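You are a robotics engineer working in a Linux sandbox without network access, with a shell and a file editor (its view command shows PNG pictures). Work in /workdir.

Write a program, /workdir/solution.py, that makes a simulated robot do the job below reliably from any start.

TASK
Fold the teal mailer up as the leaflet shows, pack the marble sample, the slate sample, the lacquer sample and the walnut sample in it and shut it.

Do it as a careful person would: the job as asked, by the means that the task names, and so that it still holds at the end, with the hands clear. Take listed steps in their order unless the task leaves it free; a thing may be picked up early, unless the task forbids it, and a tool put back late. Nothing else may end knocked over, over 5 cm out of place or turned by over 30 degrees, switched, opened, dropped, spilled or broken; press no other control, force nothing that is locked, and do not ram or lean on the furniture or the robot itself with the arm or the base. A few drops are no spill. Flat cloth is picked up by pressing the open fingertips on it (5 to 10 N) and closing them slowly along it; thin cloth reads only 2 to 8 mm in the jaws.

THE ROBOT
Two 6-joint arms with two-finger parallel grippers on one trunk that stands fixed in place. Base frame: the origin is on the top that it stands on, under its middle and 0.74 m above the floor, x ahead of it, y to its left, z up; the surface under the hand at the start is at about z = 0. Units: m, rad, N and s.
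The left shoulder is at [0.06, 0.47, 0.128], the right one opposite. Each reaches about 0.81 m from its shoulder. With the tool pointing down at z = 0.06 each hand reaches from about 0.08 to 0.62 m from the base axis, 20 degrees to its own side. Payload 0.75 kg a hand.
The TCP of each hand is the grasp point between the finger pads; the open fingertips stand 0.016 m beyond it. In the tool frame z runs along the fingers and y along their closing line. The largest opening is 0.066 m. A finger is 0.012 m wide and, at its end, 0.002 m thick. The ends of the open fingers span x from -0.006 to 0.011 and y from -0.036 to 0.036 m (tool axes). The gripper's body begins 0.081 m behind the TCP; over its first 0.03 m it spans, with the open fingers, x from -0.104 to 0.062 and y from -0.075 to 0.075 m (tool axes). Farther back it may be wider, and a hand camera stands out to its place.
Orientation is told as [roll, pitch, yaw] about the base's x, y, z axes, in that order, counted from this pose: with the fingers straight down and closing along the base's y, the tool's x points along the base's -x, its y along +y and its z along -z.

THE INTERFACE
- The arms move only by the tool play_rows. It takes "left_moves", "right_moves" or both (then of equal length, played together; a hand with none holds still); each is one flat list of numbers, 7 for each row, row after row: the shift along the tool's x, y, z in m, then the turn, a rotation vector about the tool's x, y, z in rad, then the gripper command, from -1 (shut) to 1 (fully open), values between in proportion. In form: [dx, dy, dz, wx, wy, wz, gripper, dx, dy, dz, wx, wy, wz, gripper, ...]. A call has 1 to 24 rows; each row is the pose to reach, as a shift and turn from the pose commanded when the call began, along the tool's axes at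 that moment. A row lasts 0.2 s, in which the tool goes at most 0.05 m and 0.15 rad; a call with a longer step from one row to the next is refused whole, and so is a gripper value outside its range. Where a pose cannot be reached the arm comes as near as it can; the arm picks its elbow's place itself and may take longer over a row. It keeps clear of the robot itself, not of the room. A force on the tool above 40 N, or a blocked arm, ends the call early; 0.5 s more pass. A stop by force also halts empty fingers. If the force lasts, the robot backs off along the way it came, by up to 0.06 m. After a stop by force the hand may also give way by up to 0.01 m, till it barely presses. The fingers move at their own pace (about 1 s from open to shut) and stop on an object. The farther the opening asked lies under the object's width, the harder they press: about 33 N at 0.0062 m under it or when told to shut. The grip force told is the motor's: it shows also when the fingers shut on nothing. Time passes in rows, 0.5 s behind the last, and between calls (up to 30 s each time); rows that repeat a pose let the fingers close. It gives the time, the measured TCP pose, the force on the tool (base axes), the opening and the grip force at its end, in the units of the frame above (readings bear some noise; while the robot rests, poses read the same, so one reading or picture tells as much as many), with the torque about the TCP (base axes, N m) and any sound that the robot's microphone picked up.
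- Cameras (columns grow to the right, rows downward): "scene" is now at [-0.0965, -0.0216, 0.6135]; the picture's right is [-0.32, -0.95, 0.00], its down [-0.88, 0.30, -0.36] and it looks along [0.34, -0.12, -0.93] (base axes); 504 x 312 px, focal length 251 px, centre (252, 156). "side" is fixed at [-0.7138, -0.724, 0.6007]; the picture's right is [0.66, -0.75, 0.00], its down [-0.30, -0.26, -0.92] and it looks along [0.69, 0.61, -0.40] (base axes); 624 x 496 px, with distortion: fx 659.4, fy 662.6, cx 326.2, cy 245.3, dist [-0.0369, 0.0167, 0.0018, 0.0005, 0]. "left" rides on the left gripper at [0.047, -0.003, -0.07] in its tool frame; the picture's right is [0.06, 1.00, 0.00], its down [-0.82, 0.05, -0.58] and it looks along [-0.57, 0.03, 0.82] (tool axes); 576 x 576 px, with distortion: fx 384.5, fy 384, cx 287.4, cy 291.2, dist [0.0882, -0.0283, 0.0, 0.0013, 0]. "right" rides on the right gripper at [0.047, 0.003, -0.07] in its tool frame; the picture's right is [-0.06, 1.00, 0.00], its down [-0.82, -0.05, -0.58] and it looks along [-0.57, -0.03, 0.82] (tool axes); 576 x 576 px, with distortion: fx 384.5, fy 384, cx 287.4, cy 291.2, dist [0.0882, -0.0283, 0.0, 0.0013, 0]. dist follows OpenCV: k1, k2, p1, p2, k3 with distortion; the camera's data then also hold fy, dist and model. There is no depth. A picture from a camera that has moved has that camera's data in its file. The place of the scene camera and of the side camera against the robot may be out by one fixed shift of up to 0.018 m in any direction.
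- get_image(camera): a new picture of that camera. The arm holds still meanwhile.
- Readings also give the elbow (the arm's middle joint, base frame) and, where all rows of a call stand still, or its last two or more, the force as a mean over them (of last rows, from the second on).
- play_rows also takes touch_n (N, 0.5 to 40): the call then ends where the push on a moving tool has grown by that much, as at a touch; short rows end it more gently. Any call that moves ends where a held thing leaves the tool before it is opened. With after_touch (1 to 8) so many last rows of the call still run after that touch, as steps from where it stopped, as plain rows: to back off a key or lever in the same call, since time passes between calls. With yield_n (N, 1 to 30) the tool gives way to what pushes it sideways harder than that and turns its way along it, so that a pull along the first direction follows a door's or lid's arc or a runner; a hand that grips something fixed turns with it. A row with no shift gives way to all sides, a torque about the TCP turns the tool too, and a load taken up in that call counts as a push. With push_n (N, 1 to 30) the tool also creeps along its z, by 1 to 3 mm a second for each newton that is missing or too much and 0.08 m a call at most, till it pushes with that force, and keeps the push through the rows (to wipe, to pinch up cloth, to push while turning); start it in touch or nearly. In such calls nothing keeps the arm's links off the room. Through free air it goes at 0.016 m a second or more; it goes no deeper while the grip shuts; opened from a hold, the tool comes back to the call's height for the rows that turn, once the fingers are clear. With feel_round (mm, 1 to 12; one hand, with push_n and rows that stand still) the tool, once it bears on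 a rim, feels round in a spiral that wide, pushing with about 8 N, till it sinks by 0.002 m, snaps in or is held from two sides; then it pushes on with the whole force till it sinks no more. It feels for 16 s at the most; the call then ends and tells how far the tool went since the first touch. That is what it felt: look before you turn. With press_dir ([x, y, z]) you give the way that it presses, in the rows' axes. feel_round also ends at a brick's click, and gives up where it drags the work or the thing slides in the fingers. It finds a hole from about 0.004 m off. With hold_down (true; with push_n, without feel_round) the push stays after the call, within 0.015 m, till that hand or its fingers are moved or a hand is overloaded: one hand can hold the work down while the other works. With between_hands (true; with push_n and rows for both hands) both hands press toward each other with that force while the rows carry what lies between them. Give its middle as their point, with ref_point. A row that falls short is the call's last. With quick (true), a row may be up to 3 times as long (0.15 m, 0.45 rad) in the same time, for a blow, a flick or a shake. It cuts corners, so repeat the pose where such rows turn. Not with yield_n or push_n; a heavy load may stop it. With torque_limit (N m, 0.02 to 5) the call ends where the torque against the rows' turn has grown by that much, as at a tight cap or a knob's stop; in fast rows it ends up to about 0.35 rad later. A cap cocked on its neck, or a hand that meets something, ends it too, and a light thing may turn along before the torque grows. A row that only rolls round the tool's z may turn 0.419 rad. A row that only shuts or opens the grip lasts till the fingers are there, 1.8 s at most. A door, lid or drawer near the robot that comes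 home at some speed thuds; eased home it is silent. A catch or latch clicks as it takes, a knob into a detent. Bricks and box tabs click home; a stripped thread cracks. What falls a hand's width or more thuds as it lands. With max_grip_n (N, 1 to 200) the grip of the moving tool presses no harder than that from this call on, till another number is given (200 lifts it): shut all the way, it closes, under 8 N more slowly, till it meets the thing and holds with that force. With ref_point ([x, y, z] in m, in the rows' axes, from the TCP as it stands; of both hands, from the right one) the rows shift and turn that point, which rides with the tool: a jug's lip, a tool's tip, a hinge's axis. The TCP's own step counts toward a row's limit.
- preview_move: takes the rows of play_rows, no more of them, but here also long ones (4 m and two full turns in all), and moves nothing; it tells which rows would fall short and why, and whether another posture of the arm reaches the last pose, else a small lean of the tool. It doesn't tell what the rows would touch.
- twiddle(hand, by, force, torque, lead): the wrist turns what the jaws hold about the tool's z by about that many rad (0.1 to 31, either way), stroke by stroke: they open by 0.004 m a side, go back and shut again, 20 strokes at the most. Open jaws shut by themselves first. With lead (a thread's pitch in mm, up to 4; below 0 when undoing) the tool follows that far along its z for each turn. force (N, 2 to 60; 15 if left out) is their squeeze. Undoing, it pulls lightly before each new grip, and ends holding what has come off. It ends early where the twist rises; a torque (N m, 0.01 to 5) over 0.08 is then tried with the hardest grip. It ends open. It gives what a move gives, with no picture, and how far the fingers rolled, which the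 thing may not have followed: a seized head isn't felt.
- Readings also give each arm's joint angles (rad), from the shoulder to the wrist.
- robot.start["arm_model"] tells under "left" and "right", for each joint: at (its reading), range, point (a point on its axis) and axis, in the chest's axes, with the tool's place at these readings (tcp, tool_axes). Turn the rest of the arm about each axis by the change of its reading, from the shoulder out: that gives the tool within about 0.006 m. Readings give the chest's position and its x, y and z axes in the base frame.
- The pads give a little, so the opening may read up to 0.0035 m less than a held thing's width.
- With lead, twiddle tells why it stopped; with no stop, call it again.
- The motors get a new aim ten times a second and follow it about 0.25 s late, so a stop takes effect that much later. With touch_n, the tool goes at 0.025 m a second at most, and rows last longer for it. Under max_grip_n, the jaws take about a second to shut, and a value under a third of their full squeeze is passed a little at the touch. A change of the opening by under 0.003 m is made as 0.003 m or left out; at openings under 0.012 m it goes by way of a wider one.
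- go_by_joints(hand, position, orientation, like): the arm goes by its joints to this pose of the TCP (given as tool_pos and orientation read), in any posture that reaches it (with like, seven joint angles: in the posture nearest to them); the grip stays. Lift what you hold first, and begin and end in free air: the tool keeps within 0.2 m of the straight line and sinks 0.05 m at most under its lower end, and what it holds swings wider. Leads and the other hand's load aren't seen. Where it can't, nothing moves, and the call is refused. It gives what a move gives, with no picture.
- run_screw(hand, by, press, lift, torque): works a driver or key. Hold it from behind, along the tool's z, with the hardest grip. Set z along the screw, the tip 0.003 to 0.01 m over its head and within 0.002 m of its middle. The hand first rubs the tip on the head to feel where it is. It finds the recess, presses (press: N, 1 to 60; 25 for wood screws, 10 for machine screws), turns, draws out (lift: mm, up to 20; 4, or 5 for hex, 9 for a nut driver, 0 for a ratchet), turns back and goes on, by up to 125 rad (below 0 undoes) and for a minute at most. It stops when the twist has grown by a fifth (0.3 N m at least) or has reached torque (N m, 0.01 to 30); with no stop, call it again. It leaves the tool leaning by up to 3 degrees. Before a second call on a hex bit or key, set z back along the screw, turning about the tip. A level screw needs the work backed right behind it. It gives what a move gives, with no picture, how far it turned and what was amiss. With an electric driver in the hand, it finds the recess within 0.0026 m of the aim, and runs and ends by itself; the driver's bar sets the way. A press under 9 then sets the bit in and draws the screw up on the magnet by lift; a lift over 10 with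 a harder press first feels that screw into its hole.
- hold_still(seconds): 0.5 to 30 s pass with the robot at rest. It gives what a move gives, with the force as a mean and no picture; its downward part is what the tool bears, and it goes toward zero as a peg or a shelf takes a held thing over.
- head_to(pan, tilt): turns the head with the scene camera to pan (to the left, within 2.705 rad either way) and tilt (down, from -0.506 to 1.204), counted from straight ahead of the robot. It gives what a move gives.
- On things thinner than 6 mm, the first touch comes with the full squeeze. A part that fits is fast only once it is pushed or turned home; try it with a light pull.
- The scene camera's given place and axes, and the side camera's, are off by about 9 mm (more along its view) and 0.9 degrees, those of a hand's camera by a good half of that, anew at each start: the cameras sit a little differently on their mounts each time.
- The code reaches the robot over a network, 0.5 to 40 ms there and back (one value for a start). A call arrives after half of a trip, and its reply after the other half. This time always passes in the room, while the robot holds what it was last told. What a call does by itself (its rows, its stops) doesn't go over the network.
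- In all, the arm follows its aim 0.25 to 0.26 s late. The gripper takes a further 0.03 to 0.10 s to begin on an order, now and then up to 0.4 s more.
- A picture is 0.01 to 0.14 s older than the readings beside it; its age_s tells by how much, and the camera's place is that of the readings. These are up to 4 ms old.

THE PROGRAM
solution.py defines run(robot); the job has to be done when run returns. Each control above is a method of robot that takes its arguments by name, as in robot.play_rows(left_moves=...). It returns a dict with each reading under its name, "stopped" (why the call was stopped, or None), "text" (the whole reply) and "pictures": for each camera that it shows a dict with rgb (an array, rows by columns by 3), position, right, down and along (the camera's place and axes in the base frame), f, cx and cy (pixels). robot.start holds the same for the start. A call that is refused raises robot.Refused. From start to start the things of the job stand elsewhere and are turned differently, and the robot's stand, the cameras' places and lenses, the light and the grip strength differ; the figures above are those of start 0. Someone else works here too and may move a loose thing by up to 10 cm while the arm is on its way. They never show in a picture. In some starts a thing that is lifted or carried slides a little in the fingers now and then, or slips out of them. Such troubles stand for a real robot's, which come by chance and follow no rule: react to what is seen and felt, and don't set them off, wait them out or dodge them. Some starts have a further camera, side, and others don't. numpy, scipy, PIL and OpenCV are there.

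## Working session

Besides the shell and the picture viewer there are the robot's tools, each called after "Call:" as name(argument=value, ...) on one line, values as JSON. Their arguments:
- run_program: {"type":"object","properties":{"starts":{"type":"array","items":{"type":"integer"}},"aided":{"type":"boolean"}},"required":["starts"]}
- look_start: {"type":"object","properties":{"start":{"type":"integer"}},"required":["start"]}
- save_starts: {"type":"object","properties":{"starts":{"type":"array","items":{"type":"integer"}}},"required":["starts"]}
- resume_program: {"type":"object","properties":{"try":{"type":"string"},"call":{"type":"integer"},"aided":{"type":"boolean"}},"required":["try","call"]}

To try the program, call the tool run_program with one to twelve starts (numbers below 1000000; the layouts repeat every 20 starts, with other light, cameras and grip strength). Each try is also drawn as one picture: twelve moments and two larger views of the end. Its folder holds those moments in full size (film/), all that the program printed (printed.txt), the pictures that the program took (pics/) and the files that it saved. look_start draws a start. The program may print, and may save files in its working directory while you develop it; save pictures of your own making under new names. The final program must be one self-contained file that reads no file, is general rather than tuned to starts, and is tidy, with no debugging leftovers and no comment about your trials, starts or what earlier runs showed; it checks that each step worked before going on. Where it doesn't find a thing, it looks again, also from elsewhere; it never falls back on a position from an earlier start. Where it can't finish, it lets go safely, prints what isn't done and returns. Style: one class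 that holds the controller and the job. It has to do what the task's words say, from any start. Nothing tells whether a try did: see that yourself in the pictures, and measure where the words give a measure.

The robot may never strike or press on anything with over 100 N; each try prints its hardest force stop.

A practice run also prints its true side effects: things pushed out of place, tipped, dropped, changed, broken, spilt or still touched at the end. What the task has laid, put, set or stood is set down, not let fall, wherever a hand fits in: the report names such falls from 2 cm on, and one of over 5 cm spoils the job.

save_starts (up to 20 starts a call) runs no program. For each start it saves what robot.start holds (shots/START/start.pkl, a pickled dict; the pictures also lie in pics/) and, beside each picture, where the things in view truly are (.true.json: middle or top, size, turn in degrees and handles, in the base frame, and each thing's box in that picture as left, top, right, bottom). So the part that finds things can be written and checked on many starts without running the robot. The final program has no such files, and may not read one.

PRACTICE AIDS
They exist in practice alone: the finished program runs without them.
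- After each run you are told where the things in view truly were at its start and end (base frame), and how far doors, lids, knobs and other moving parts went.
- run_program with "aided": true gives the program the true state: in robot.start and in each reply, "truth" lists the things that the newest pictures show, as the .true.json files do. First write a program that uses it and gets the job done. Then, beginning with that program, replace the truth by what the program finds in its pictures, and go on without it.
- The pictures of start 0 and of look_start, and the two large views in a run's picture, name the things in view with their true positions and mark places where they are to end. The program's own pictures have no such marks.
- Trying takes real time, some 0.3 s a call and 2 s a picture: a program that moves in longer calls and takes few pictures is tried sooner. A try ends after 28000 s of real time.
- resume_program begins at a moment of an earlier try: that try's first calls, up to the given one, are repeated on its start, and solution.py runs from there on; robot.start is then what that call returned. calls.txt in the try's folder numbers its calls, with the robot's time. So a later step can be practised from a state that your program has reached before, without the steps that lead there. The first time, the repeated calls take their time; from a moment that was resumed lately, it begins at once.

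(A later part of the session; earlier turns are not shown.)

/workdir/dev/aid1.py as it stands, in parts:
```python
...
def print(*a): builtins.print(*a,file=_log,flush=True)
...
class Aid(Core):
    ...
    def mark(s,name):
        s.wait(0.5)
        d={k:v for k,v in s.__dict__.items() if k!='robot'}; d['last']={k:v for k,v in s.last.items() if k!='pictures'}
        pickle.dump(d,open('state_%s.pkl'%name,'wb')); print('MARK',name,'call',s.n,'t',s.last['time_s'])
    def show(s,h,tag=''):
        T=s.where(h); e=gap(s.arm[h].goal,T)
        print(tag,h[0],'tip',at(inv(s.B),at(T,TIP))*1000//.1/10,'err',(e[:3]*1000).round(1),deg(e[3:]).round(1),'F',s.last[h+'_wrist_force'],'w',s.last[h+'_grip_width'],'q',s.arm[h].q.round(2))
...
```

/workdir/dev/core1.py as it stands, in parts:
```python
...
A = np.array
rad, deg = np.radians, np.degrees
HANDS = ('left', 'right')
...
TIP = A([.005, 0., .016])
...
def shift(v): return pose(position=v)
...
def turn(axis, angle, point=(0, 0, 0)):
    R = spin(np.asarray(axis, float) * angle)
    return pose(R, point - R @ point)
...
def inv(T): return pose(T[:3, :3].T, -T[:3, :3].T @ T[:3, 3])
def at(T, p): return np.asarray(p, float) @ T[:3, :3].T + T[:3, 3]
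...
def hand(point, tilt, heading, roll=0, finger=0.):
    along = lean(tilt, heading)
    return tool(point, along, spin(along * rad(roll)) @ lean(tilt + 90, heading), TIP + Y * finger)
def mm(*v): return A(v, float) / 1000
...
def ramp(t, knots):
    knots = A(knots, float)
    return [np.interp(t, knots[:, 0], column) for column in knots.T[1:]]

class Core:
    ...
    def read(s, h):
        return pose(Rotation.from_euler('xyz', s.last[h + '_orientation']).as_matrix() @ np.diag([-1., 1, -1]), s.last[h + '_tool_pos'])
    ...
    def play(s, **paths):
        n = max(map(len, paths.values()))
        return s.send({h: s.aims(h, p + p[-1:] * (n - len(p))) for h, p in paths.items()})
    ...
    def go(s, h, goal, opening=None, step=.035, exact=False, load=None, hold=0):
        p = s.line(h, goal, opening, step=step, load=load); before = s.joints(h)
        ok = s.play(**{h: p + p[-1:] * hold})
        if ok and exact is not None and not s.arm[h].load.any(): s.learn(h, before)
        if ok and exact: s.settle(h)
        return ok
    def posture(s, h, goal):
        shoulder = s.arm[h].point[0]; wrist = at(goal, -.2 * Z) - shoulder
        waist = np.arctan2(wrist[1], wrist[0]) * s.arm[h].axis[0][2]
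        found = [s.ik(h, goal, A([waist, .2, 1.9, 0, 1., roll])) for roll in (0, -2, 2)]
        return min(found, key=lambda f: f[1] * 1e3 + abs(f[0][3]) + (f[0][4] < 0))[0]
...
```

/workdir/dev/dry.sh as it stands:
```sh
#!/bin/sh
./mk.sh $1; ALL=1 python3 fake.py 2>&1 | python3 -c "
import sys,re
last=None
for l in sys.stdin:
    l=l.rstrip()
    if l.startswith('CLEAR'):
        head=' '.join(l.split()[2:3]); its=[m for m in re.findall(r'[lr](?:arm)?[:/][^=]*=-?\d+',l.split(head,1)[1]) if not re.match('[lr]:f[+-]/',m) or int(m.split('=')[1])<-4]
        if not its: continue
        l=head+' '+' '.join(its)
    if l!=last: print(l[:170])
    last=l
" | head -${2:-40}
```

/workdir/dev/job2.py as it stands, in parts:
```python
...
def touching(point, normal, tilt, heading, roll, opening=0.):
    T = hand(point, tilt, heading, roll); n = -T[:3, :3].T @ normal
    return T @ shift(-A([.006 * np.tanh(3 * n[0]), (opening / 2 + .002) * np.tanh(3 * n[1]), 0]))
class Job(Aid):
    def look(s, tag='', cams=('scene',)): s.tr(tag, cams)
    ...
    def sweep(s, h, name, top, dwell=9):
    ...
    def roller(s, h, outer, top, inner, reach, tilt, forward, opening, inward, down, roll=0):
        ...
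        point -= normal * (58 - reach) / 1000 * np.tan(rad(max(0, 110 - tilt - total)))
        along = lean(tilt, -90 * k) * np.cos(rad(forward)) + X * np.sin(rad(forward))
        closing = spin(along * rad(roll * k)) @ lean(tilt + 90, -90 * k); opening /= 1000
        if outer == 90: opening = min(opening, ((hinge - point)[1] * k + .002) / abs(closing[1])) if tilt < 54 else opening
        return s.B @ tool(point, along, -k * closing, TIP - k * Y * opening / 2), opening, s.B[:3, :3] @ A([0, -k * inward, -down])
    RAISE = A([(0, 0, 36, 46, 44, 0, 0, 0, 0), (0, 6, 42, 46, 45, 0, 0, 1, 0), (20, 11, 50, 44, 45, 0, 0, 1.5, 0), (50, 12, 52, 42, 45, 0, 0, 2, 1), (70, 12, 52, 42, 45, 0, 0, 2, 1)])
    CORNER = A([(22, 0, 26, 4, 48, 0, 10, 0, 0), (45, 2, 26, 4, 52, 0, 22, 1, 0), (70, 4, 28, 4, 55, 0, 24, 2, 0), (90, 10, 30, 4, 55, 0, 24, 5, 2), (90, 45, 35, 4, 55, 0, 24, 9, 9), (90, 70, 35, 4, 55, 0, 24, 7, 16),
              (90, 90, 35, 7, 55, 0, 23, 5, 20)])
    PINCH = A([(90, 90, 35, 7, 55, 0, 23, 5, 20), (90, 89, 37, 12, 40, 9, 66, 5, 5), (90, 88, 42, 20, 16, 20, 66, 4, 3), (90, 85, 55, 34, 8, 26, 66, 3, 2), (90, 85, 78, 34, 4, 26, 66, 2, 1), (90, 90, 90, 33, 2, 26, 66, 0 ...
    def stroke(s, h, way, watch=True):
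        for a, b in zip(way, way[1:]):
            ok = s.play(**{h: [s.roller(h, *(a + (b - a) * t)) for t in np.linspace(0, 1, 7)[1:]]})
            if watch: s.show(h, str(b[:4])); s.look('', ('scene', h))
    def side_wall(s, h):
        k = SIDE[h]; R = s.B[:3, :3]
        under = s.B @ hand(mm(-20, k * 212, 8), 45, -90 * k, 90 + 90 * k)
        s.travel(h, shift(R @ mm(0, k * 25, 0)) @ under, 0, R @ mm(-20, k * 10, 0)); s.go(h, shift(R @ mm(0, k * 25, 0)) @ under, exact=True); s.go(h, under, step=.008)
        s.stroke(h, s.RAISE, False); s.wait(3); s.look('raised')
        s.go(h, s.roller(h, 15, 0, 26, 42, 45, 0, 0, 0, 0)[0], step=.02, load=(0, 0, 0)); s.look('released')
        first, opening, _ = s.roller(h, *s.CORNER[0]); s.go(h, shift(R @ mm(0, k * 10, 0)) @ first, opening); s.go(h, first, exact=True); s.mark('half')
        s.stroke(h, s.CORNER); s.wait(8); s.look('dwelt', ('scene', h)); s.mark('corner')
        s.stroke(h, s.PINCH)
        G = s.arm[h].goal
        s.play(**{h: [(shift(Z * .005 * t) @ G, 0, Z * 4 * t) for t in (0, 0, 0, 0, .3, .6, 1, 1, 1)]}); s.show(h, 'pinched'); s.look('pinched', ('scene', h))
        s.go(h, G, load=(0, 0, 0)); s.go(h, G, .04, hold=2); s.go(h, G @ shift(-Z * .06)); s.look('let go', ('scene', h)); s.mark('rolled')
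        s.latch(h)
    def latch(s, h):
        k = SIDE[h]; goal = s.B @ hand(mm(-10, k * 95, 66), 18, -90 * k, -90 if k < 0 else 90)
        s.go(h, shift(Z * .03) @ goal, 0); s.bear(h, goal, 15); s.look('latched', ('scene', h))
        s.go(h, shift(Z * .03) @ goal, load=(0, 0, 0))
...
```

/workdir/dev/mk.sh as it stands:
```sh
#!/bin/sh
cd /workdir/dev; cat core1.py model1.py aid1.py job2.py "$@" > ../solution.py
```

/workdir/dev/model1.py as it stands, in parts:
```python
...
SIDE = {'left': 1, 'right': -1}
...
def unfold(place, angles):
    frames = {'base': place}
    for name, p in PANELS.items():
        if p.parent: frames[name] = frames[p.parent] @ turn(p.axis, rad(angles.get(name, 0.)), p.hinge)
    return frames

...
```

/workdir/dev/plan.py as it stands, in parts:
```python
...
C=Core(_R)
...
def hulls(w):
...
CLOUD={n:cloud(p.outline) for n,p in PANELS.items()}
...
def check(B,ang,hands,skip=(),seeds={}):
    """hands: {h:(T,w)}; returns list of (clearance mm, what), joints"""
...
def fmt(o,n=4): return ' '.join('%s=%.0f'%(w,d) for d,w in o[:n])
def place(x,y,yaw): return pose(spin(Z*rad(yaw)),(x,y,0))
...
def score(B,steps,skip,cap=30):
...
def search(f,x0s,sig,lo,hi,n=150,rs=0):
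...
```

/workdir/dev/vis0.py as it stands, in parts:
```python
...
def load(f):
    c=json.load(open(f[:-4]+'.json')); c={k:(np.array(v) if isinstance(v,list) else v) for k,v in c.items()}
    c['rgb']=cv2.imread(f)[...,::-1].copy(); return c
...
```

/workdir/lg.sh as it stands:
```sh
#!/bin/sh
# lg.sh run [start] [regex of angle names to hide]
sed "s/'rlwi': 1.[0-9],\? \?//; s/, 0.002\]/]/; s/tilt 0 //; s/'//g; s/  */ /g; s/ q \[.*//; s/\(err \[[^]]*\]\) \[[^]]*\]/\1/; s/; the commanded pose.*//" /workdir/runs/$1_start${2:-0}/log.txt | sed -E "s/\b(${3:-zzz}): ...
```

```bash
cd /workdir; ./lg.sh 054 0 'rfe|rbe|riwa|rowa|rwat|tf'
```

```text
TR start t 405.4 [0.276, 0.193] 0.7 {fwa: 90.2, lfe: -15.6, lowa: 0.8, l: 0.9}
gripped r tip [-61.5 -43. 28.8] err [-0.1 -0.9 -4.1] F [-2.2, -3.0, 2.2] w 0.0018
TR carried t 418.2 [0.251, 0.084] -0.7 {fwa: 90.3, bwa: 88.1, l: 0.8, }
lean 18 r tip [-63.2 -42.9 29.2] err [-0.4 -0.6 -0.1] F [0.7, 4.1, 21.0] w 0.0018
MARK moved call 370 t 421.4
behind l tip [ 95.4 140.7 17.8] err [ 0.3 1.3 -0.3] F [-4.2, 2.5, 1.3] w 0.0
dwelt l tip [32.1 58.2 18.2] err [-1.2 0.4 -0.9] F [0.3, -1.3, -1.8] w 0.0
TR at 150 t 450.9 [0.251, 0.082] -0.9 {lbe: 148.6, fwa: 90.2, bwa: 88.7, lfe: -15.6, }
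TR rest left back ear t 455.4 [0.251, 0.082] -0.8 {fwa: 90.2, lbe: 86.1, lfe: -15.6, }
behind l tip [-86.6 138.6 21.8] err [2.8 2. 1.3] F [0.9, 0.0, 2.5] w 0.0
dwelt l tip [-35. 68.7 14.7] err [-1.1 0.6 -1.4] F [1.0, 2.9, -1.1] w 0.0
TR at 143 t 486.9 [0.25, 0.081] -0.7 {lfe: 141.1, fwa: 90.2, lbe: 86.0, }
TR rest left front ear t 491.2 [0.25, 0.081] -0.7 {fwa: 90.2, lfe: 83.8, lbe: 86.0, }
MARK ears call 414 t 492.2
TR carried t 494.6 [0.251, 0.09] -10.0 {fwa: 90.3, lfe: 83.8, lbe: 86.0, }
lean 18 r tip [-62.8 -43.4 28.7] err [-0.4 -0.7 0.1] F [1.5, 4.5, 21.5] w 0.0018
lean 5 l tip [-19.4 220.4 25.7] err [-0. -0. 0.1] F [1.8, -1.3, 11.0] w 0.0645
slid l tip [-16.2 216. 26.2] err [ 5.5 11.6 0.6] F [-1.4, 18.3, 20.8] w 0.0654
pried l tip [-16.5 175.8 80. ] err [ 4.3 5.7 -0.3] F [-0.1, 8.6, 4.7] w 0.0657
TR pried t 514.9 [0.251, 0.087] -10.2 {fwa: 90.1, liwa: 46.8, lwat: 13.1, lfe: 83.8}
TR side off t 515.6 [0.251, 0.087] -10.2 {fwa: 90.1, liwa: 18.5, lwat: 2.3, lfe: 83.8}
MARK pried call 437 t 516.7
TR raised t 533.3 [0.251, 0.085] -10.6 {liwa: 41.6, fwa: 89.7, lwat: 14.2, lowa: 77.2, lfe: 88.7, lbe: 88.5}
TR released t 535.3 [0.251, 0.085] -10.6 {liwa: 33.7, fwa: 89.7, lwat: 4.8, lowa: 31.3, lfe: 84.4, lbe: 86.1}
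MARK half call 458 t 539.9
[45 2 26 4] l tip [-19.2 155.9 44. ] err [ 0.2 -1. -1.7] F [-0.1, -0.2, -3.0] w 0.0228
TR t 542.1 [0.251, 0.085] -10.6 {lwat: 4.8, liwa: 33.6, fwa: 89.7, lowa: 47.8, lfe: 86.4, lbe: 86.1, }
[70 4 28 4] l tip [-19.6 128.5 60.2] err [ 0.3 -0.7 -1.3] F [0.3, 2.0, -1.6] w 0.0228
TR t 543.9 [0.251, 0.085] -10.5 {lwat: 4.8, liwa: 33.6, fwa: 89.7, lowa: 72.3, lfe: 88.4, lbe: 88.1, }
[90 10 30 4] l tip [-20.4 103.7 64. ] err [-0.1 1.2 -1.3] F [-3.2, 9.9, 4.2] w 0.0228
TR t 545.6 [0.251, 0.085] -10.5 {lwat: 11.8, lowa: 90.4, fwa: 89.7, liwa: 36.2, lfe: 90.1, lbe: 90.1, }
[90 45 35 4] l tip [-20.2 94.4 59.3] err [-0.5 -2.3 -2.3] F [0.2, 5.2, 9.2] w 0.0237
TR t 547.4 [0.251, 0.085] -10.5 {lwat: 43.2, lowa: 90.4, lfe: 90.1, liwa: 57.8, fwa: 89.7, lbe: 90.8, }
[90 70 35 4] l tip [-19.8 94.1 51.8] err [ 0.2 -0.8 -5.2] F [2.2, 0.7, 13.6] w 0.0246
TR t 549.1 [0.251, 0.085] -10.5 {lwat: 82.9, lowa: 89.9, lfe: 89.6, liwa: 47.2, fwa: 89.7, lbe: 89.6, }
[90 90 35 7] l tip [-20.2 94. 48.5] err [ 0.4 2.2 -3.3] F [-2.5, 5.5, 25.6] w 0.0252
TR t 550.9 [0.251, 0.085] -10.5 {lwat: 98.5, lowa: 89.6, lfe: 89.5, liwa: 39.4, fwa: 89.7, lbe: 89.5, }
TR dwelt t 559.4 [0.251, 0.085] -10.6 {lwat: 98.6, lowa: 89.7, lfe: 89.6, liwa: 39.4, fwa: 89.7, lbe: 89.6, }
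MARK corner call 480 t 560.5
 TEXT stopped in row 6 (left hand): the held thing left the tool
[90 89 37 12] l tip [-22.4 92.2 43.4] err [-4.5 2.4 -7.1] F [1.3, 4.8, -3.1] w 0.0252
TR t 563.5 [0.251, 0.085] -10.6 {lwat: 89.4, lowa: 88.4, lfe: 89.5, liwa: 54.0, fwa: 89.7, lbe: 89.4, }
[90 88 42 20] l tip [-17.8 88.7 44.3] err [-4.4 1.9 -5.1] F [-3.9, 9.3, -2.7] w 0.0246
TR t 565.2 [0.252, 0.084] -11.2 {lwat: 90.9, lfe: 90.0, lowa: 90.4, liwa: 51.2, fwa: 89.8, lbe: 90.0, }
[90 85 55 34] l tip [-11.3 84.4 38.6] err [0.1 0.2 0.9] F [-2.4, 9.9, 3.5] w 0.0327
TR t 567.5 [0.252, 0.083] -11.3 {lwat: 88.9, liwa: 49.4, lowa: 90.4, lfe: 90.0, fwa: 89.8, lbe: 90.0, }
 TEXT stopped in row 6 (left hand): the held thing left the tool
[90 85 78 34] l tip [-9.1 90.7 34. ] err [1.5 0.3 1.7] F [0.3, 6.3, 3.3] w 0.0192
TR t 570.6 [0.253, 0.082] -11.7 {lwat: 98.5, lowa: 89.7, liwa: 61.7, lfe: 89.6, fwa: 89.8, lbe: 89.6, }
[90 90 90 33] l tip [-10.4 91.7 33.8] err [-0.9 -2.9 2.5] F [-2.5, 5.8, 1.2] w 0.0186
TR t 572.3 [0.253, 0.082] -11.8 {lwat: 98.2, liwa: 62.7, lowa: 89.1, lfe: 89.5, fwa: 89.8, lbe: 89.5, }
pinched l tip [-11.1 92.2 35. ] err [-1.3 -2.7 -1.3] F [-0.9, 1.1, -7.7] w 0.0183
TR pinched t 574.7 [0.253, 0.083] -11.7 tilt 1 {lwat: 94.8, liwa: 67.3, lowa: 89.1, lfe: 89.5, fwa: 89.9, lbe: 89.5, }
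TR let go t 577.5 [0.253, 0.083] -11.5 {liwa: 37.0, fwa: 90.1, lwat: 62.8, lfe: 87.6, lowa: 58.6, lbe: 86.9}
MARK rolled call 506 t 578.5
lean 15 l tip [ 0.1 94.2 77.7] err [ 1. 1.3 -0.2] F [-0.1, -1.1, 14.5] w 0.0
TR latched t 588.4 [0.252, 0.083] -11.5 {liwa: 39.2, fwa: 90.1, lwat: 66.4, lowa: 49.9, lbe: 86.1, lfe: 87.0, llwi: -2.1, }
MARK latched call 519 t 590.1
```

```bash
cd /workdir/dev; python3 - <<'E'
s=open('job2.py').read()
a=s.index("        s.stroke(h, s.PINCH)"); b=s.index("    def latch(")
s=s[:a]+"""        s.pinch(h)
    def pinch(s, h):
        s.stroke(h, s.PINCH); k = SIDE[h]; G = s.arm[h].goal
        rock = lambda t: turn(s.B[:3, 0], -k * rad(t), at(G, TIP)) @ G
        for attempt in range(3):
            s.play(**{h: [(shift(Z * t / 5000) @ rock(t), 0, Z * t / 5) for t in (0, 0, 2, 4, 6, 8, 10, 12, 14, 14)]}); s.show(h, 'pinched'); s.look('pinched', ('scene', h))
            if s.last[h + '_grip_width'] < .013: break
            s.go(h, s.arm[h].goal, s.last[h + '_grip_width'] + .006, load=(0, 0, 0), hold=1); s.go(h, G); s.look('eased', ('scene', h))
        s.play(**{h: [(rock(t), 0, (0, 0, 0)) for t in (10, 6, 2, 2)]}); s.show(h, 'level'); s.look('level', ('scene', h))
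        s.go(h, G, .04, hold=2); s.go(h, G @ shift(-Z * .06)); s.look('let go', ('scene', h)); s.mark('rolled')
        s.latch(h)
"""+s[b:]
s=s.replace("(90, 85, 55, 34, 8, 26, 66, 3, 2), (90, 85, 78, 34, 4, 26, 66, 2, 1), (90, 90, 90, 33, 2, 26, 66, 0, 0)])","(90, 88, 50, 42, 4, 26, 66, 3, 1), (90, 90, 68, 35, 0, 26, 66, 1, 0)])")
s=s.replace("""        s.stroke(h, s.PINCH); k = SIDE[h]; G = s.arm[h].goal
""","""        s.stroke(h, s.PINCH); k = SIDE[h]; G = s.roller(h, 90, 90, 90, 32, 0, 26, 66, 0, 0)[0]
""")
open('job2.py','w').write(s)
E
cat > exp55.py <<'E'
def run(robot):
    s=Job(robot,('054_start0','corner')); s.look('start'); h='left'; a=s.arm[h]
    s.pinch(h); s.mark('latched')
FAKE={}
E
./dry.sh exp55.py 60 | grep -v "f[+-]/left inner\|f-/left wall top\|f-/left outer\|leaf"
```

```text
play<stroke<pinch:474 l:d405/left lid wing=-7
play<stroke<pinch:474 l:rail/hand=-2 l:d405/tuck flap=0 r:d405/hand=0
play<stroke<pinch:474 l:rail/hand=0
play<go<pinch:481 r:d405/hand=-11 l:rail/hand=-10
MARK rolled call 489 t 573.6000000000001
play<go<latch<pinch:482 r:d405/hand=-24 l:rail/hand=-20 l:body/hand=4 l:cube/hand=5
play<go<bear<latch<pinch:482 l:rail/left lid wing=-3
play<lean_on<bear<latch<pinch:482 l:rail/left lid wing=-3
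play<go<latch<pinch:482 l:rail/left lid wing=1
MARK latched call 497 t 582.6000000000004
 time 582.6000000000004
```

Call:
resume_program(try="054_start0", call=480, aided=true)

```text
start 0: the program ran to its end; ended at 589 s after 39 calls; force stops 0; side effects: mailer front is still touched; picture: runs/055_start0/film.png
truly, at the start (base frame, m): teal mailer middle [0.125, 0.146, 0.002], turned -92.0 degrees; marble sample middle [0.141, -0.23, 0.014], turned 179.0 degrees; teal mailer inside top [0.129, 0.146, 0.003], turned -92.0 degrees; slate sample middle [0.056, -0.318, 0.014], turned 179.0 degrees; lacquer sample middle [0.063, -0.225, 0.014], turned 173.0 degrees; walnut sample middle [0.134, -0.324, 0.014], turned 173.0 degrees; fingertip towel middle [0.454, 0.679, 0.019], its own corners [[0.475, 0.755, 0.003], [0.546, 0.674, 0.003], [0.334, 0.617, 0.003], [0.465, 0.736, 0.029]], 33% lying open; teal mailer left lid wing middle [0.315, 0.249, 0.002], turned to 0.0 degrees (shut 90.0, open 0.0); blue pyjama top middle [0.324, -0.4, 0.029], its own corners (two of the hem, then the upper outer ends) [[0.372, -0.42, 0.002], [0.306, -0.414, 0.001], [0.238, -0.42, 0.001], [0.389, -0.362, 0.001]], the middle of its top edge [0.269, -0.385, 0.022], 20% lying open; fingertip towel middle [0.28, 0.71, 0.023], its own corners [[0.336, 0.695, 0.003], [0.292, 0.608, 0.003], [0.227, 0.621, 0.003], [0.358, 0.745, 0.003]], 27% lying open; teal mailer left back ear middle [0.222, 0.265, 0.002], turned to 0.0 degrees (shut 90.0, open 0.0); teal mailer left inner wall middle [0.133, 0.345, 0.002], turned to 0.0 degrees (shut 90.0, open 0.0); teal mailer left wall top middle [0.132, 0.311, 0.002], turned to 0.0 degrees (shut 90.0, open 0.0);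 sample board middle [0.098, -0.274, 0.005], turned 176.0 degrees; teal mailer left outer wall middle [0.13, 0.276, 0.002], turned to 0.0 degrees (shut 90.0, open 0.0); teal mailer tuck flap middle [0.397, 0.135, 0.002], turned to -0.0 degrees (shut 90.0, open 0.0)
truly, at the end (base frame, m): teal mailer middle [0.252, 0.083, 0.002], turned -101.0 degrees; marble sample middle [0.141, -0.23, 0.014], turned 179.0 degrees; teal mailer inside top [0.256, 0.083, 0.003], turned -101.0 degrees; slate sample middle [0.056, -0.318, 0.014], turned 179.0 degrees; lacquer sample middle [0.063, -0.225, 0.014], turned 173.0 degrees; walnut sample middle [0.134, -0.324, 0.014], turned 173.0 degrees; teal mailer left wall top middle [0.27, 0.177, 0.065], turned to 80.7 degrees (shut 90.0, open 0.0); teal mailer front wall middle [0.192, 0.095, 0.033], turned to 89.8 degrees (shut 90.0, open 0.0); teal mailer right front ear middle [0.2, -0.003, 0.032], turned to 89.6 degrees (shut 90.0, open 0.0); teal mailer left lid wing middle [0.335, 0.18, 0.126], turned to -1.0 degrees (shut 90.0, open 0.0); teal mailer left inner wall middle [0.27, 0.173, 0.035], turned to 98.6 degrees (shut 90.0, open 0.0); teal mailer left outer wall middle [0.271, 0.18, 0.033], turned to 89.6 degrees (shut 90.0, open 0.0); teal mailer right inner wall middle [0.234, -0.006, 0.035], turned to 98.6 degrees (shut 90.0, open 0.0); teal mailer right wall top middle [0.234, -0.01, 0.065], turned to 80.7 degrees (shut 90.0, open 0.0); teal mailer left front ear middle [0.237, 0.183, 0.032], turned to 89.6 degrees (shut 90.0, open 0.0); teal mailer right outer wall middle [0.233, -0.013, 0.033], turned to 89.6 degrees (shut 90.0, open 0.0)
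truly, parts that move: teal mailer left lid wing turns from 90 (shut) to 0 (open) degrees: 0 at the start, -2.2 to 0.2 on the way, -1 at the end; teal mailer left back ear turns from 90 (shut) to 0 (open) degrees: 0 at the start, -16.1 to 158.3 on the way, 89.5 at the end; teal mailer left inner wall turns from 90 (shut) to 0 (open) degrees: 0 at the start, 0 to 112.3 on the way, 98.6 at the end; teal mailer left wall top turns from 90 (shut) to 0 (open) degrees: 0 at the start, 0 to 98.6 on the way, 80.7 at the end; teal mailer left outer wall turns from 90 (shut) to 0 (open) degrees: 0 at the start, -0.1 to 90.4 on the way, 89.6 at the end; teal mailer tuck flap turns from 90 (shut) to 0 (open) degrees: -0 at the start, -0 to -0 on the way, -0 at the end; teal mailer right wall top turns from 90 (shut) to 0 (open) degrees: 80.5 at the start, 80.5 to 80.7 on the way, 80.7 at the end; teal mailer front wall turns from 90 (shut) to 0 (open) degrees: 90.2 at the start, 89.2 to 90.3 on the way, 89.8 at the end
```

```bash
cd /workdir; ./lg.sh 055 0 'rfe|rbe|riwa|rowa|rwat|tf|lfe|lbe|fwa'
```

```text
TR start t 560.5 [0.251, 0.085] -10.6 {lwat: 98.6, lowa: 89.7, liwa: 39.4, }
 TEXT stopped in row 6 (left hand): the held thing left the tool
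[90 89 37 12] l tip [-22.5 92.4 43.9] err [-4.5 2.5 -6.6] F [0.8, 5.5, -1.9] w 0.0246
TR t 563.5 [0.251, 0.085] -10.6 {lwat: 92.1, lowa: 88.8, liwa: 51.6, }
[90 88 42 20] l tip [-17.9 88.6 43.9] err [-4.6 1.8 -5.5] F [-3.2, 10.3, -2.1] w 0.0249
TR t 565.2 [0.252, 0.084] -11.2 {lwat: 90.9, lowa: 90.4, liwa: 51.1, }
[90 88 50 42] l tip [-9.5 81.1 33.8] err [ 1. -0.2 0.6] F [-0.8, 10.7, 3.4] w 0.039
TR t 567.0 [0.252, 0.084] -11.2 {liwa: 49.7, lwat: 87.2, lowa: 90.4, }
 TEXT stopped in row 6 (left hand): the held thing left the tool
[90 90 68 35] l tip [-9.6 88.7 32.2] err [ 0.2 0.1 -0.4] F [0.0, 7.2, -1.3] w 0.0234
TR t 570.1 [0.252, 0.083] -11.1 {liwa: 59.6, lwat: 97.7, lowa: 90.4, }
pinched l tip [-9.6 94.7 36.2] err [-0.1 -0.6 1. ] F [1.3, -2.0, 3.3] w 0.0126
TR pinched t 572.6 [0.252, 0.083] -11.1 tilt 1 {lwat: 63.3, liwa: 112.3, lowa: 89.8, }
 SOUND 574.0 heard: click, click
level l tip [-9.2 96.5 34.3] err [0.8 1.3 1.9] F [-1.0, 8.5, 2.6] w 0.0087
TR level t 574.0 [0.252, 0.083] -11.1 {lwat: 80.6, liwa: 99.8, lowa: 89.7, }
TR let go t 576.5 [0.252, 0.083] -11.1 {lwat: 80.7, liwa: 98.6, lowa: 89.6, }
MARK rolled call 506 t 577.5
lean 15 l tip [-1.3 93.9 77.9] err [ 0.7 1.4 -0.3] F [2.2, -1.8, 16.5] w 0.0
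TR latched t 587.4 [0.252, 0.083] -11.1 {lwat: 80.7, liwa: 98.6, lowa: 89.6, llwi: -2.2, }
MARK latched call 519 t 589.1
```

```bash
cd /workdir/dev
cat > p20.py <<'E'
from plan import *
import sys,plan
exec(open('job2.py').read().split('class Job')[0])
side=sys.argv[1]; k=SIDE[side]; other=HANDS[side=='left']; B=place(*map(float,sys.argv[2].split(',')))
name=side+' lid wing'; c=CLOUD[name]
BOX={'back wall':90,'front wall':90,**{h+' '+n:a for h in HANDS for n,a in(('front ear',90),('back ear',90),('outer wall',90),('wall top',80),('inner wall',99))}}
def top(h):
    return hand(mm(63,0 if h=='left' else -12,170),10 if h=='left' else 25,-90*SIDE[h],-90*SIDE[h]*-1),.002
e0,e1=0,145
def steps(x,es):
    out=[]; knots=[(e0,*x[:3]),(70,*x[3:6]),(e1,*x[6:9])]
    for e in es:
        ang=dict(BOX); first=e is None; e=e0 if first else e; ang[name]=e
        if side=='right': ang['left lid wing']=85
        F=unfold(np.eye(4),ang)[name]
        T=touching(at(F,mm(190,k*np.interp(e,[e0,70],[133,128]),-16*first)),-F[:3,2],*ramp(e,knots))
        out.append(('in' if first else e,ang,{side:(T,0),other:top(other)}))
    return out
skip=[(side,name),(other,'lid'),(other,'tuck flap')]
def f(x,es=(None,e0,35,70,110,e1)):
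    st=steps(x,es); v,w=score(B,st,skip); tot=np.exp(v)
    for e,ang,H in st:
        L=at(inv(H[side][0])@unfold(np.eye(4),ang)[name],c)
        dd=min((L@hulls(0)[n][0][:,:3].T+hulls(0)[n][0][:,3]).max(1).min() for n in('f+','f-'))*1000-1.5-(11 if e=='in' else 0)
        tot+=np.exp(-(dd+4)/3); w=min(w,(dd+6,'shaft@%s'%e))
        q=C.posture(side,B@H[side][0]); tot+=np.exp(-(abs(q[4])-.4)*10)*.3+np.exp(-(2.75-abs(q[5]))*10)*.3
    return np.log(tot)+(abs(x[:3]-x[3:6]).sum()+abs(x[3:6]-x[6:]).sum())*.002,w
if __name__=='__main__':
  o,Q=check(B,BOX,{other:(B@top(other)[0],.002)},skip=skip); print(other,Q,fmt(o))
  g=[(f(A([t,-k*h,r,t,-k*h+k*10,r,t,-k*h+k*25,r],float),(None,e1))[0],[t,-k*h,r,t,-k*h+k*10,r,t,-k*h+k*25,r]) for t in(45,75) for h in(75,100) for r in range(-180,180,45)]
  g.sort(); seen=[]
  for v,x in g:
    if all(abs((x[2]-y[2]+180)%360-180)>50 for y in seen): seen.append(x)
  for x in seen[:3]:
    r=search(f,[x],A([7,9,12]*3),[0,-180,-270]*3,[95,180,270]*3,n=220)[0]; print(name,r,[C.posture(side,B@st[2][side][0]).round(1)[2:].tolist() for st in steps(A(r[1]),(e0,e1))],flush=True)
E
python3 p20.py left .24,.07,0 > /tmp/a.txt & python3 p20.py right .24,.07,0 > /tmp/b.txt; wait; cat /tmp/a.txt /tmp/b.txt | sed 's/np.float64//; s/\.0,/,/g'
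```

```text
right {'right': array([ 1.07,  0.53,  1.  ,  0.22,  1.23, -0.54])} r:cube/tuck flap=-11 r:rail/tuck flap=-2 r:body/tuck flap=14 r:cube/lid=30
left lid wing ((3.6), [76, -95, -2, 75, -95, -1, 74, -87, -1.0], -11, 'r:cube/tuck flap@0') [[2.4, 1.5, 1.3, 2.3], [2.5, 2, 1, 2.2]]
left lid wing ((3.6), [74, -96, -97, 74, -95, -96, 73, -86, -96.0], -11, 'r:cube/tuck flap@0') [[2.4, 1.5, 1.3, -2.3], [2.5, 1.9, 0.9, -2.4]]
left lid wing ((3.59), [72, -96, 86, 73, -95, 86, 72, -90, 86.0], -11, 'r:cube/tuck flap@0') [[2.4, 1.5, 1.3, 0.8], [2.4, 1.8, 1, 0.7]]
left {'left': array([0.97, 0.25, 1.39, 0.1 , 1.35, 2.53])} l:cube/tuck flap=3 l:rail/tuck flap=5 l:body/tuck flap=21 l:d405/tuck flap=32
right lid wing ((2.31), [79, 101, -182, 78, 93, -182, 80, 82, -183.0], 3, 'l:cube/tuck flap@0') [[2.1, 1.8, 1.2, 2.3], [2.2, 2.5, 0.8, 1.9]]
right lid wing ((2.33), [77, 100, -85, 77, 100, -87, 78, 75, -89.0], 3, 'l:cube/tuck flap@0') [[2.1, 1.7, 1.1, -2.3], [2.2, -0.4, -0.7, 0.3]]
right lid wing ((2.32), [74, 98, 96, 74, 96, 93, 76, 89, 92.0], 3, 'l:cube/tuck flap@0') [[2.1, 1.7, 1, 0.9], [2.1, -0.9, -0.8, -2.5]]
```

```bash
cd /workdir; python3 - <<'E'
import json,cv2,numpy as np
for k in (0,4):
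    d=json.load(open('shots/%d/pics/000_scene.true.json'%k)) if 0 else None
import glob
print(glob.glob('shots/0/pics/*'))
for f in sorted(glob.glob('shots/0/pics/*scene.true.json')+glob.glob('shots/4/pics/*scene.true.json')):
    d=json.load(open(f)); d=d if isinstance(d,list) else d.get('things',d)
    for t in d:
        if 'sample' in t['name']: print(t)
ims=[]
for k in (0,4,12,7,18,3):
    d=json.load(open(glob.glob('shots/%d/pics/*scene.true.json'%k)[0])); d=d if isinstance(d,list) else d.get('things',d)
    b=np.array([t['box'] for t in d if 'sample' in t['name']]); c=((b[:,:2].min(0)+b[:,2:].max(0))/2).astype(int)
    im=cv2.imread(glob.glob('shots/%d/pics/*scene.png'%k)[0]); ims.append(cv2.resize(cv2.getRectSubPix(im,(130,130),tuple(map(float,c))),None,fx=3,fy=3,interpolation=cv2.INTER_CUBIC))
cv2.imwrite('pics/b.png',np.vstack([np.hstack(ims[:3]),np.hstack(ims[3:])]))
E
```

```text
['shots/0/pics/000_scene.png', 'shots/0/pics/000_left.json', 'shots/0/pics/000_left.png', 'shots/0/pics/000_side.true.json', 'shots/0/pics/000_scene.json', 'shots/0/pics/000_scene.true.json', 'shots/0/pics/000_right.true.json', 'shots/0/pics/000_right.png', 'shots/0/pics/000_left.true.json', 'shots/0/pics/000_side.json', 'shots/0/pics/000_right.json', 'shots/0/pics/000_side.png']
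{'name': 'marble sample', 'centre': [0.141, -0.23, 0.014], 'size': [0.04, 0.05, 0.016], 'yaw': 179.0, 'tilt': 0, 'foot_top_z': [0.006, 0.022], 'box': [292, 127, 317, 148]}
{'name': 'slate sample', 'centre': [0.056, -0.318, 0.014], 'size': [0.04, 0.05, 0.016], 'yaw': 179.0, 'tilt': 0, 'foot_top_z': [0.006, 0.022], 'box': [338, 145, 364, 167]}
{'name': 'lacquer sample', 'centre': [0.063, -0.225, 0.014], 'size': [0.04, 0.05, 0.016], 'yaw': 173.0, 'tilt': 0, 'foot_top_z': [0.006, 0.022], 'box': [303, 155, 328, 175]}
{'name': 'walnut sample', 'centre': [0.134, -0.324, 0.014], 'size': [0.04, 0.05, 0.016], 'yaw': 173.0, 'tilt': 0, 'foot_top_z': [0.006, 0.022], 'box': [327, 119, 352, 139]}
{'name': 'sample board', 'centre': [0.098, -0.274, 0.005], 'size': [0.17, 0.2, 0.009], 'yaw': 176.0, 'tilt': 0, 'foot_top_z': [0.0, 0.009], 'box': [279, 111, 377, 189]}
{'name': 'marble sample', 'centre': [0.229, -0.119, 0.014], 'size': [0.04, 0.05, 0.016], 'yaw': 174.0, 'tilt': 0, 'foot_top_z': [0.006, 0.022], 'box': [292, 149, 308, 164]}
{'name': 'slate sample', 'centre': [0.137, -0.2, 0.014], 'size': [0.04, 0.05, 0.016], 'yaw': 174.0, 'tilt': 0, 'foot_top_z': [0.006, 0.022], 'box': [317, 176, 335, 192]}
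{'name': 'lacquer sample', 'centre': [0.151, -0.108, 0.014], 'size': [0.04, 0.05, 0.016], 'yaw': 168.0, 'tilt': 0, 'foot_top_z': [0.006, 0.022], 'box': [288, 169, 306, 185]}
{'name': 'walnut sample', 'centre': [0.214, -0.212, 0.014], 'size': [0.04, 0.05, 0.016], 'yaw': 168.0, 'tilt': 0, 'foot_top_z': [0.006, 0.022], 'box': [319, 155, 337, 171]}
{'name': 'sample board', 'centre': [0.183, -0.16, 0.005], 'size': [0.17, 0.2, 0.009], 'yaw': 171.0, 'tilt': 0, 'foot_top_z': [0.0, 0.009], 'box': [278, 143, 344, 203]}
```

View /workdir/pics/b.png

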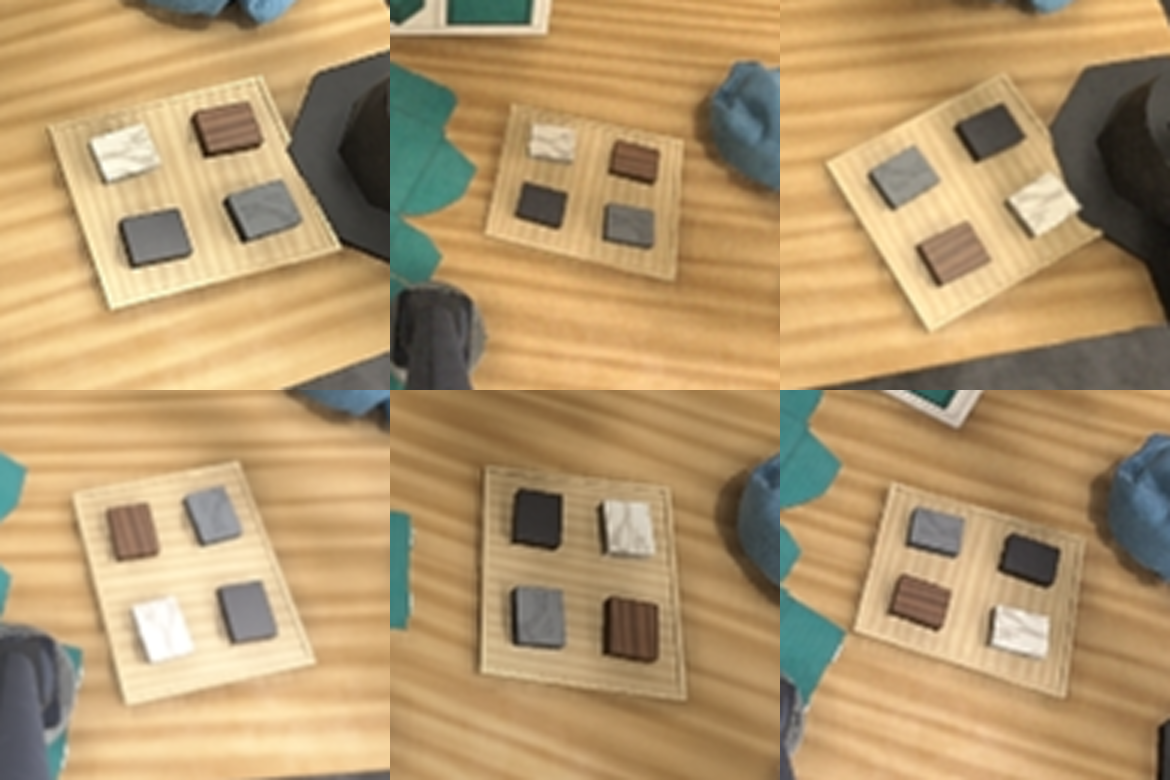

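```bash
cd /workdir; ls; ls dev; wc -l dev/core1.py dev/model1.py dev/aid1.py dev/job2.py dev/plan.py; cat mk.sh dry.sh lg.sh 2>/dev/null; cat dev/mk.sh dev/dry.sh 2>/dev/null
```

```text
dev
lg.sh
pics
runs
shots
solution.py
start0
aid1.py
base0.py
base1.py
cal0.pkl
cal9.pkl
calfit.py
calfit2.py
core1.py
d1.py
dry.sh
exp14.py
exp16.py
exp18.py
exp19.py
exp20.py
exp21.py
exp22.py
exp25.py
exp26.py
exp27.py
exp28.py
exp29.py
exp31.py
exp32.py
exp33.py
exp34.py
exp36.py
exp38.py
exp40.py
exp41.py
exp42.py
exp43.py
exp44.py
exp45.py
exp47.py
exp49.py
exp51.py
exp55.py
fake.py
fit0.py
job1.py
job2.py
kin.py
lay.py
mk.sh
model1.py
p1.py
p10.py
p11.py
p12.py
p13.py
p14.py
p15.py
p16.py
p17.py
p18.py
p19.py
p2.py
p20.py
p3.py
p4.py
p5.py
p6.py
p7.py
p8.py
p9.py
plan.py
rec.py
trk.py
trk2.py
trk3.py
trk4.py
vis0.py
  168 dev/core1.py
   47 dev/model1.py
   52 dev/aid1.py
  233 dev/job2.py
  135 dev/plan.py
  635 total
#!/bin/sh
# lg.sh run [start] [regex of angle names to hide]
sed "s/'rlwi': 1.[0-9],\? \?//; s/, 0.002\]/]/; s/tilt 0 //; s/'//g; s/  */ /g; s/ q \[.*//; s/\(err \[[^]]*\]\) \[[^]]*\]/\1/; s/; the commanded pose.*//" /workdir/runs/$1_start${2:-0}/log.txt | sed -E "s/\b(${3:-zzz}): [-0-9.]*,? ?//g" | grep -v "^route" | cut -c1-160
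#!/bin/sh
cd /workdir/dev; cat core1.py model1.py aid1.py job2.py "$@" > ../solution.py
#!/bin/sh
./mk.sh $1; ALL=1 python3 fake.py 2>&1 | python3 -c "
import sys,re
last=None
for l in sys.stdin:
    l=l.rstrip()
    if l.startswith('CLEAR'):
        head=' '.join(l.split()[2:3]); its=[m for m in re.findall(r'[lr](?:arm)?[:/][^=]*=-?\d+',l.split(head,1)[1]) if not re.match('[lr]:f[+-]/',m) or int(m.split('=')[1])<-4]
        if not its: continue
        l=head+' '+' '.join(its)
    if l!=last: print(l[:170])
    last=l
" | head -${2:-40}
```

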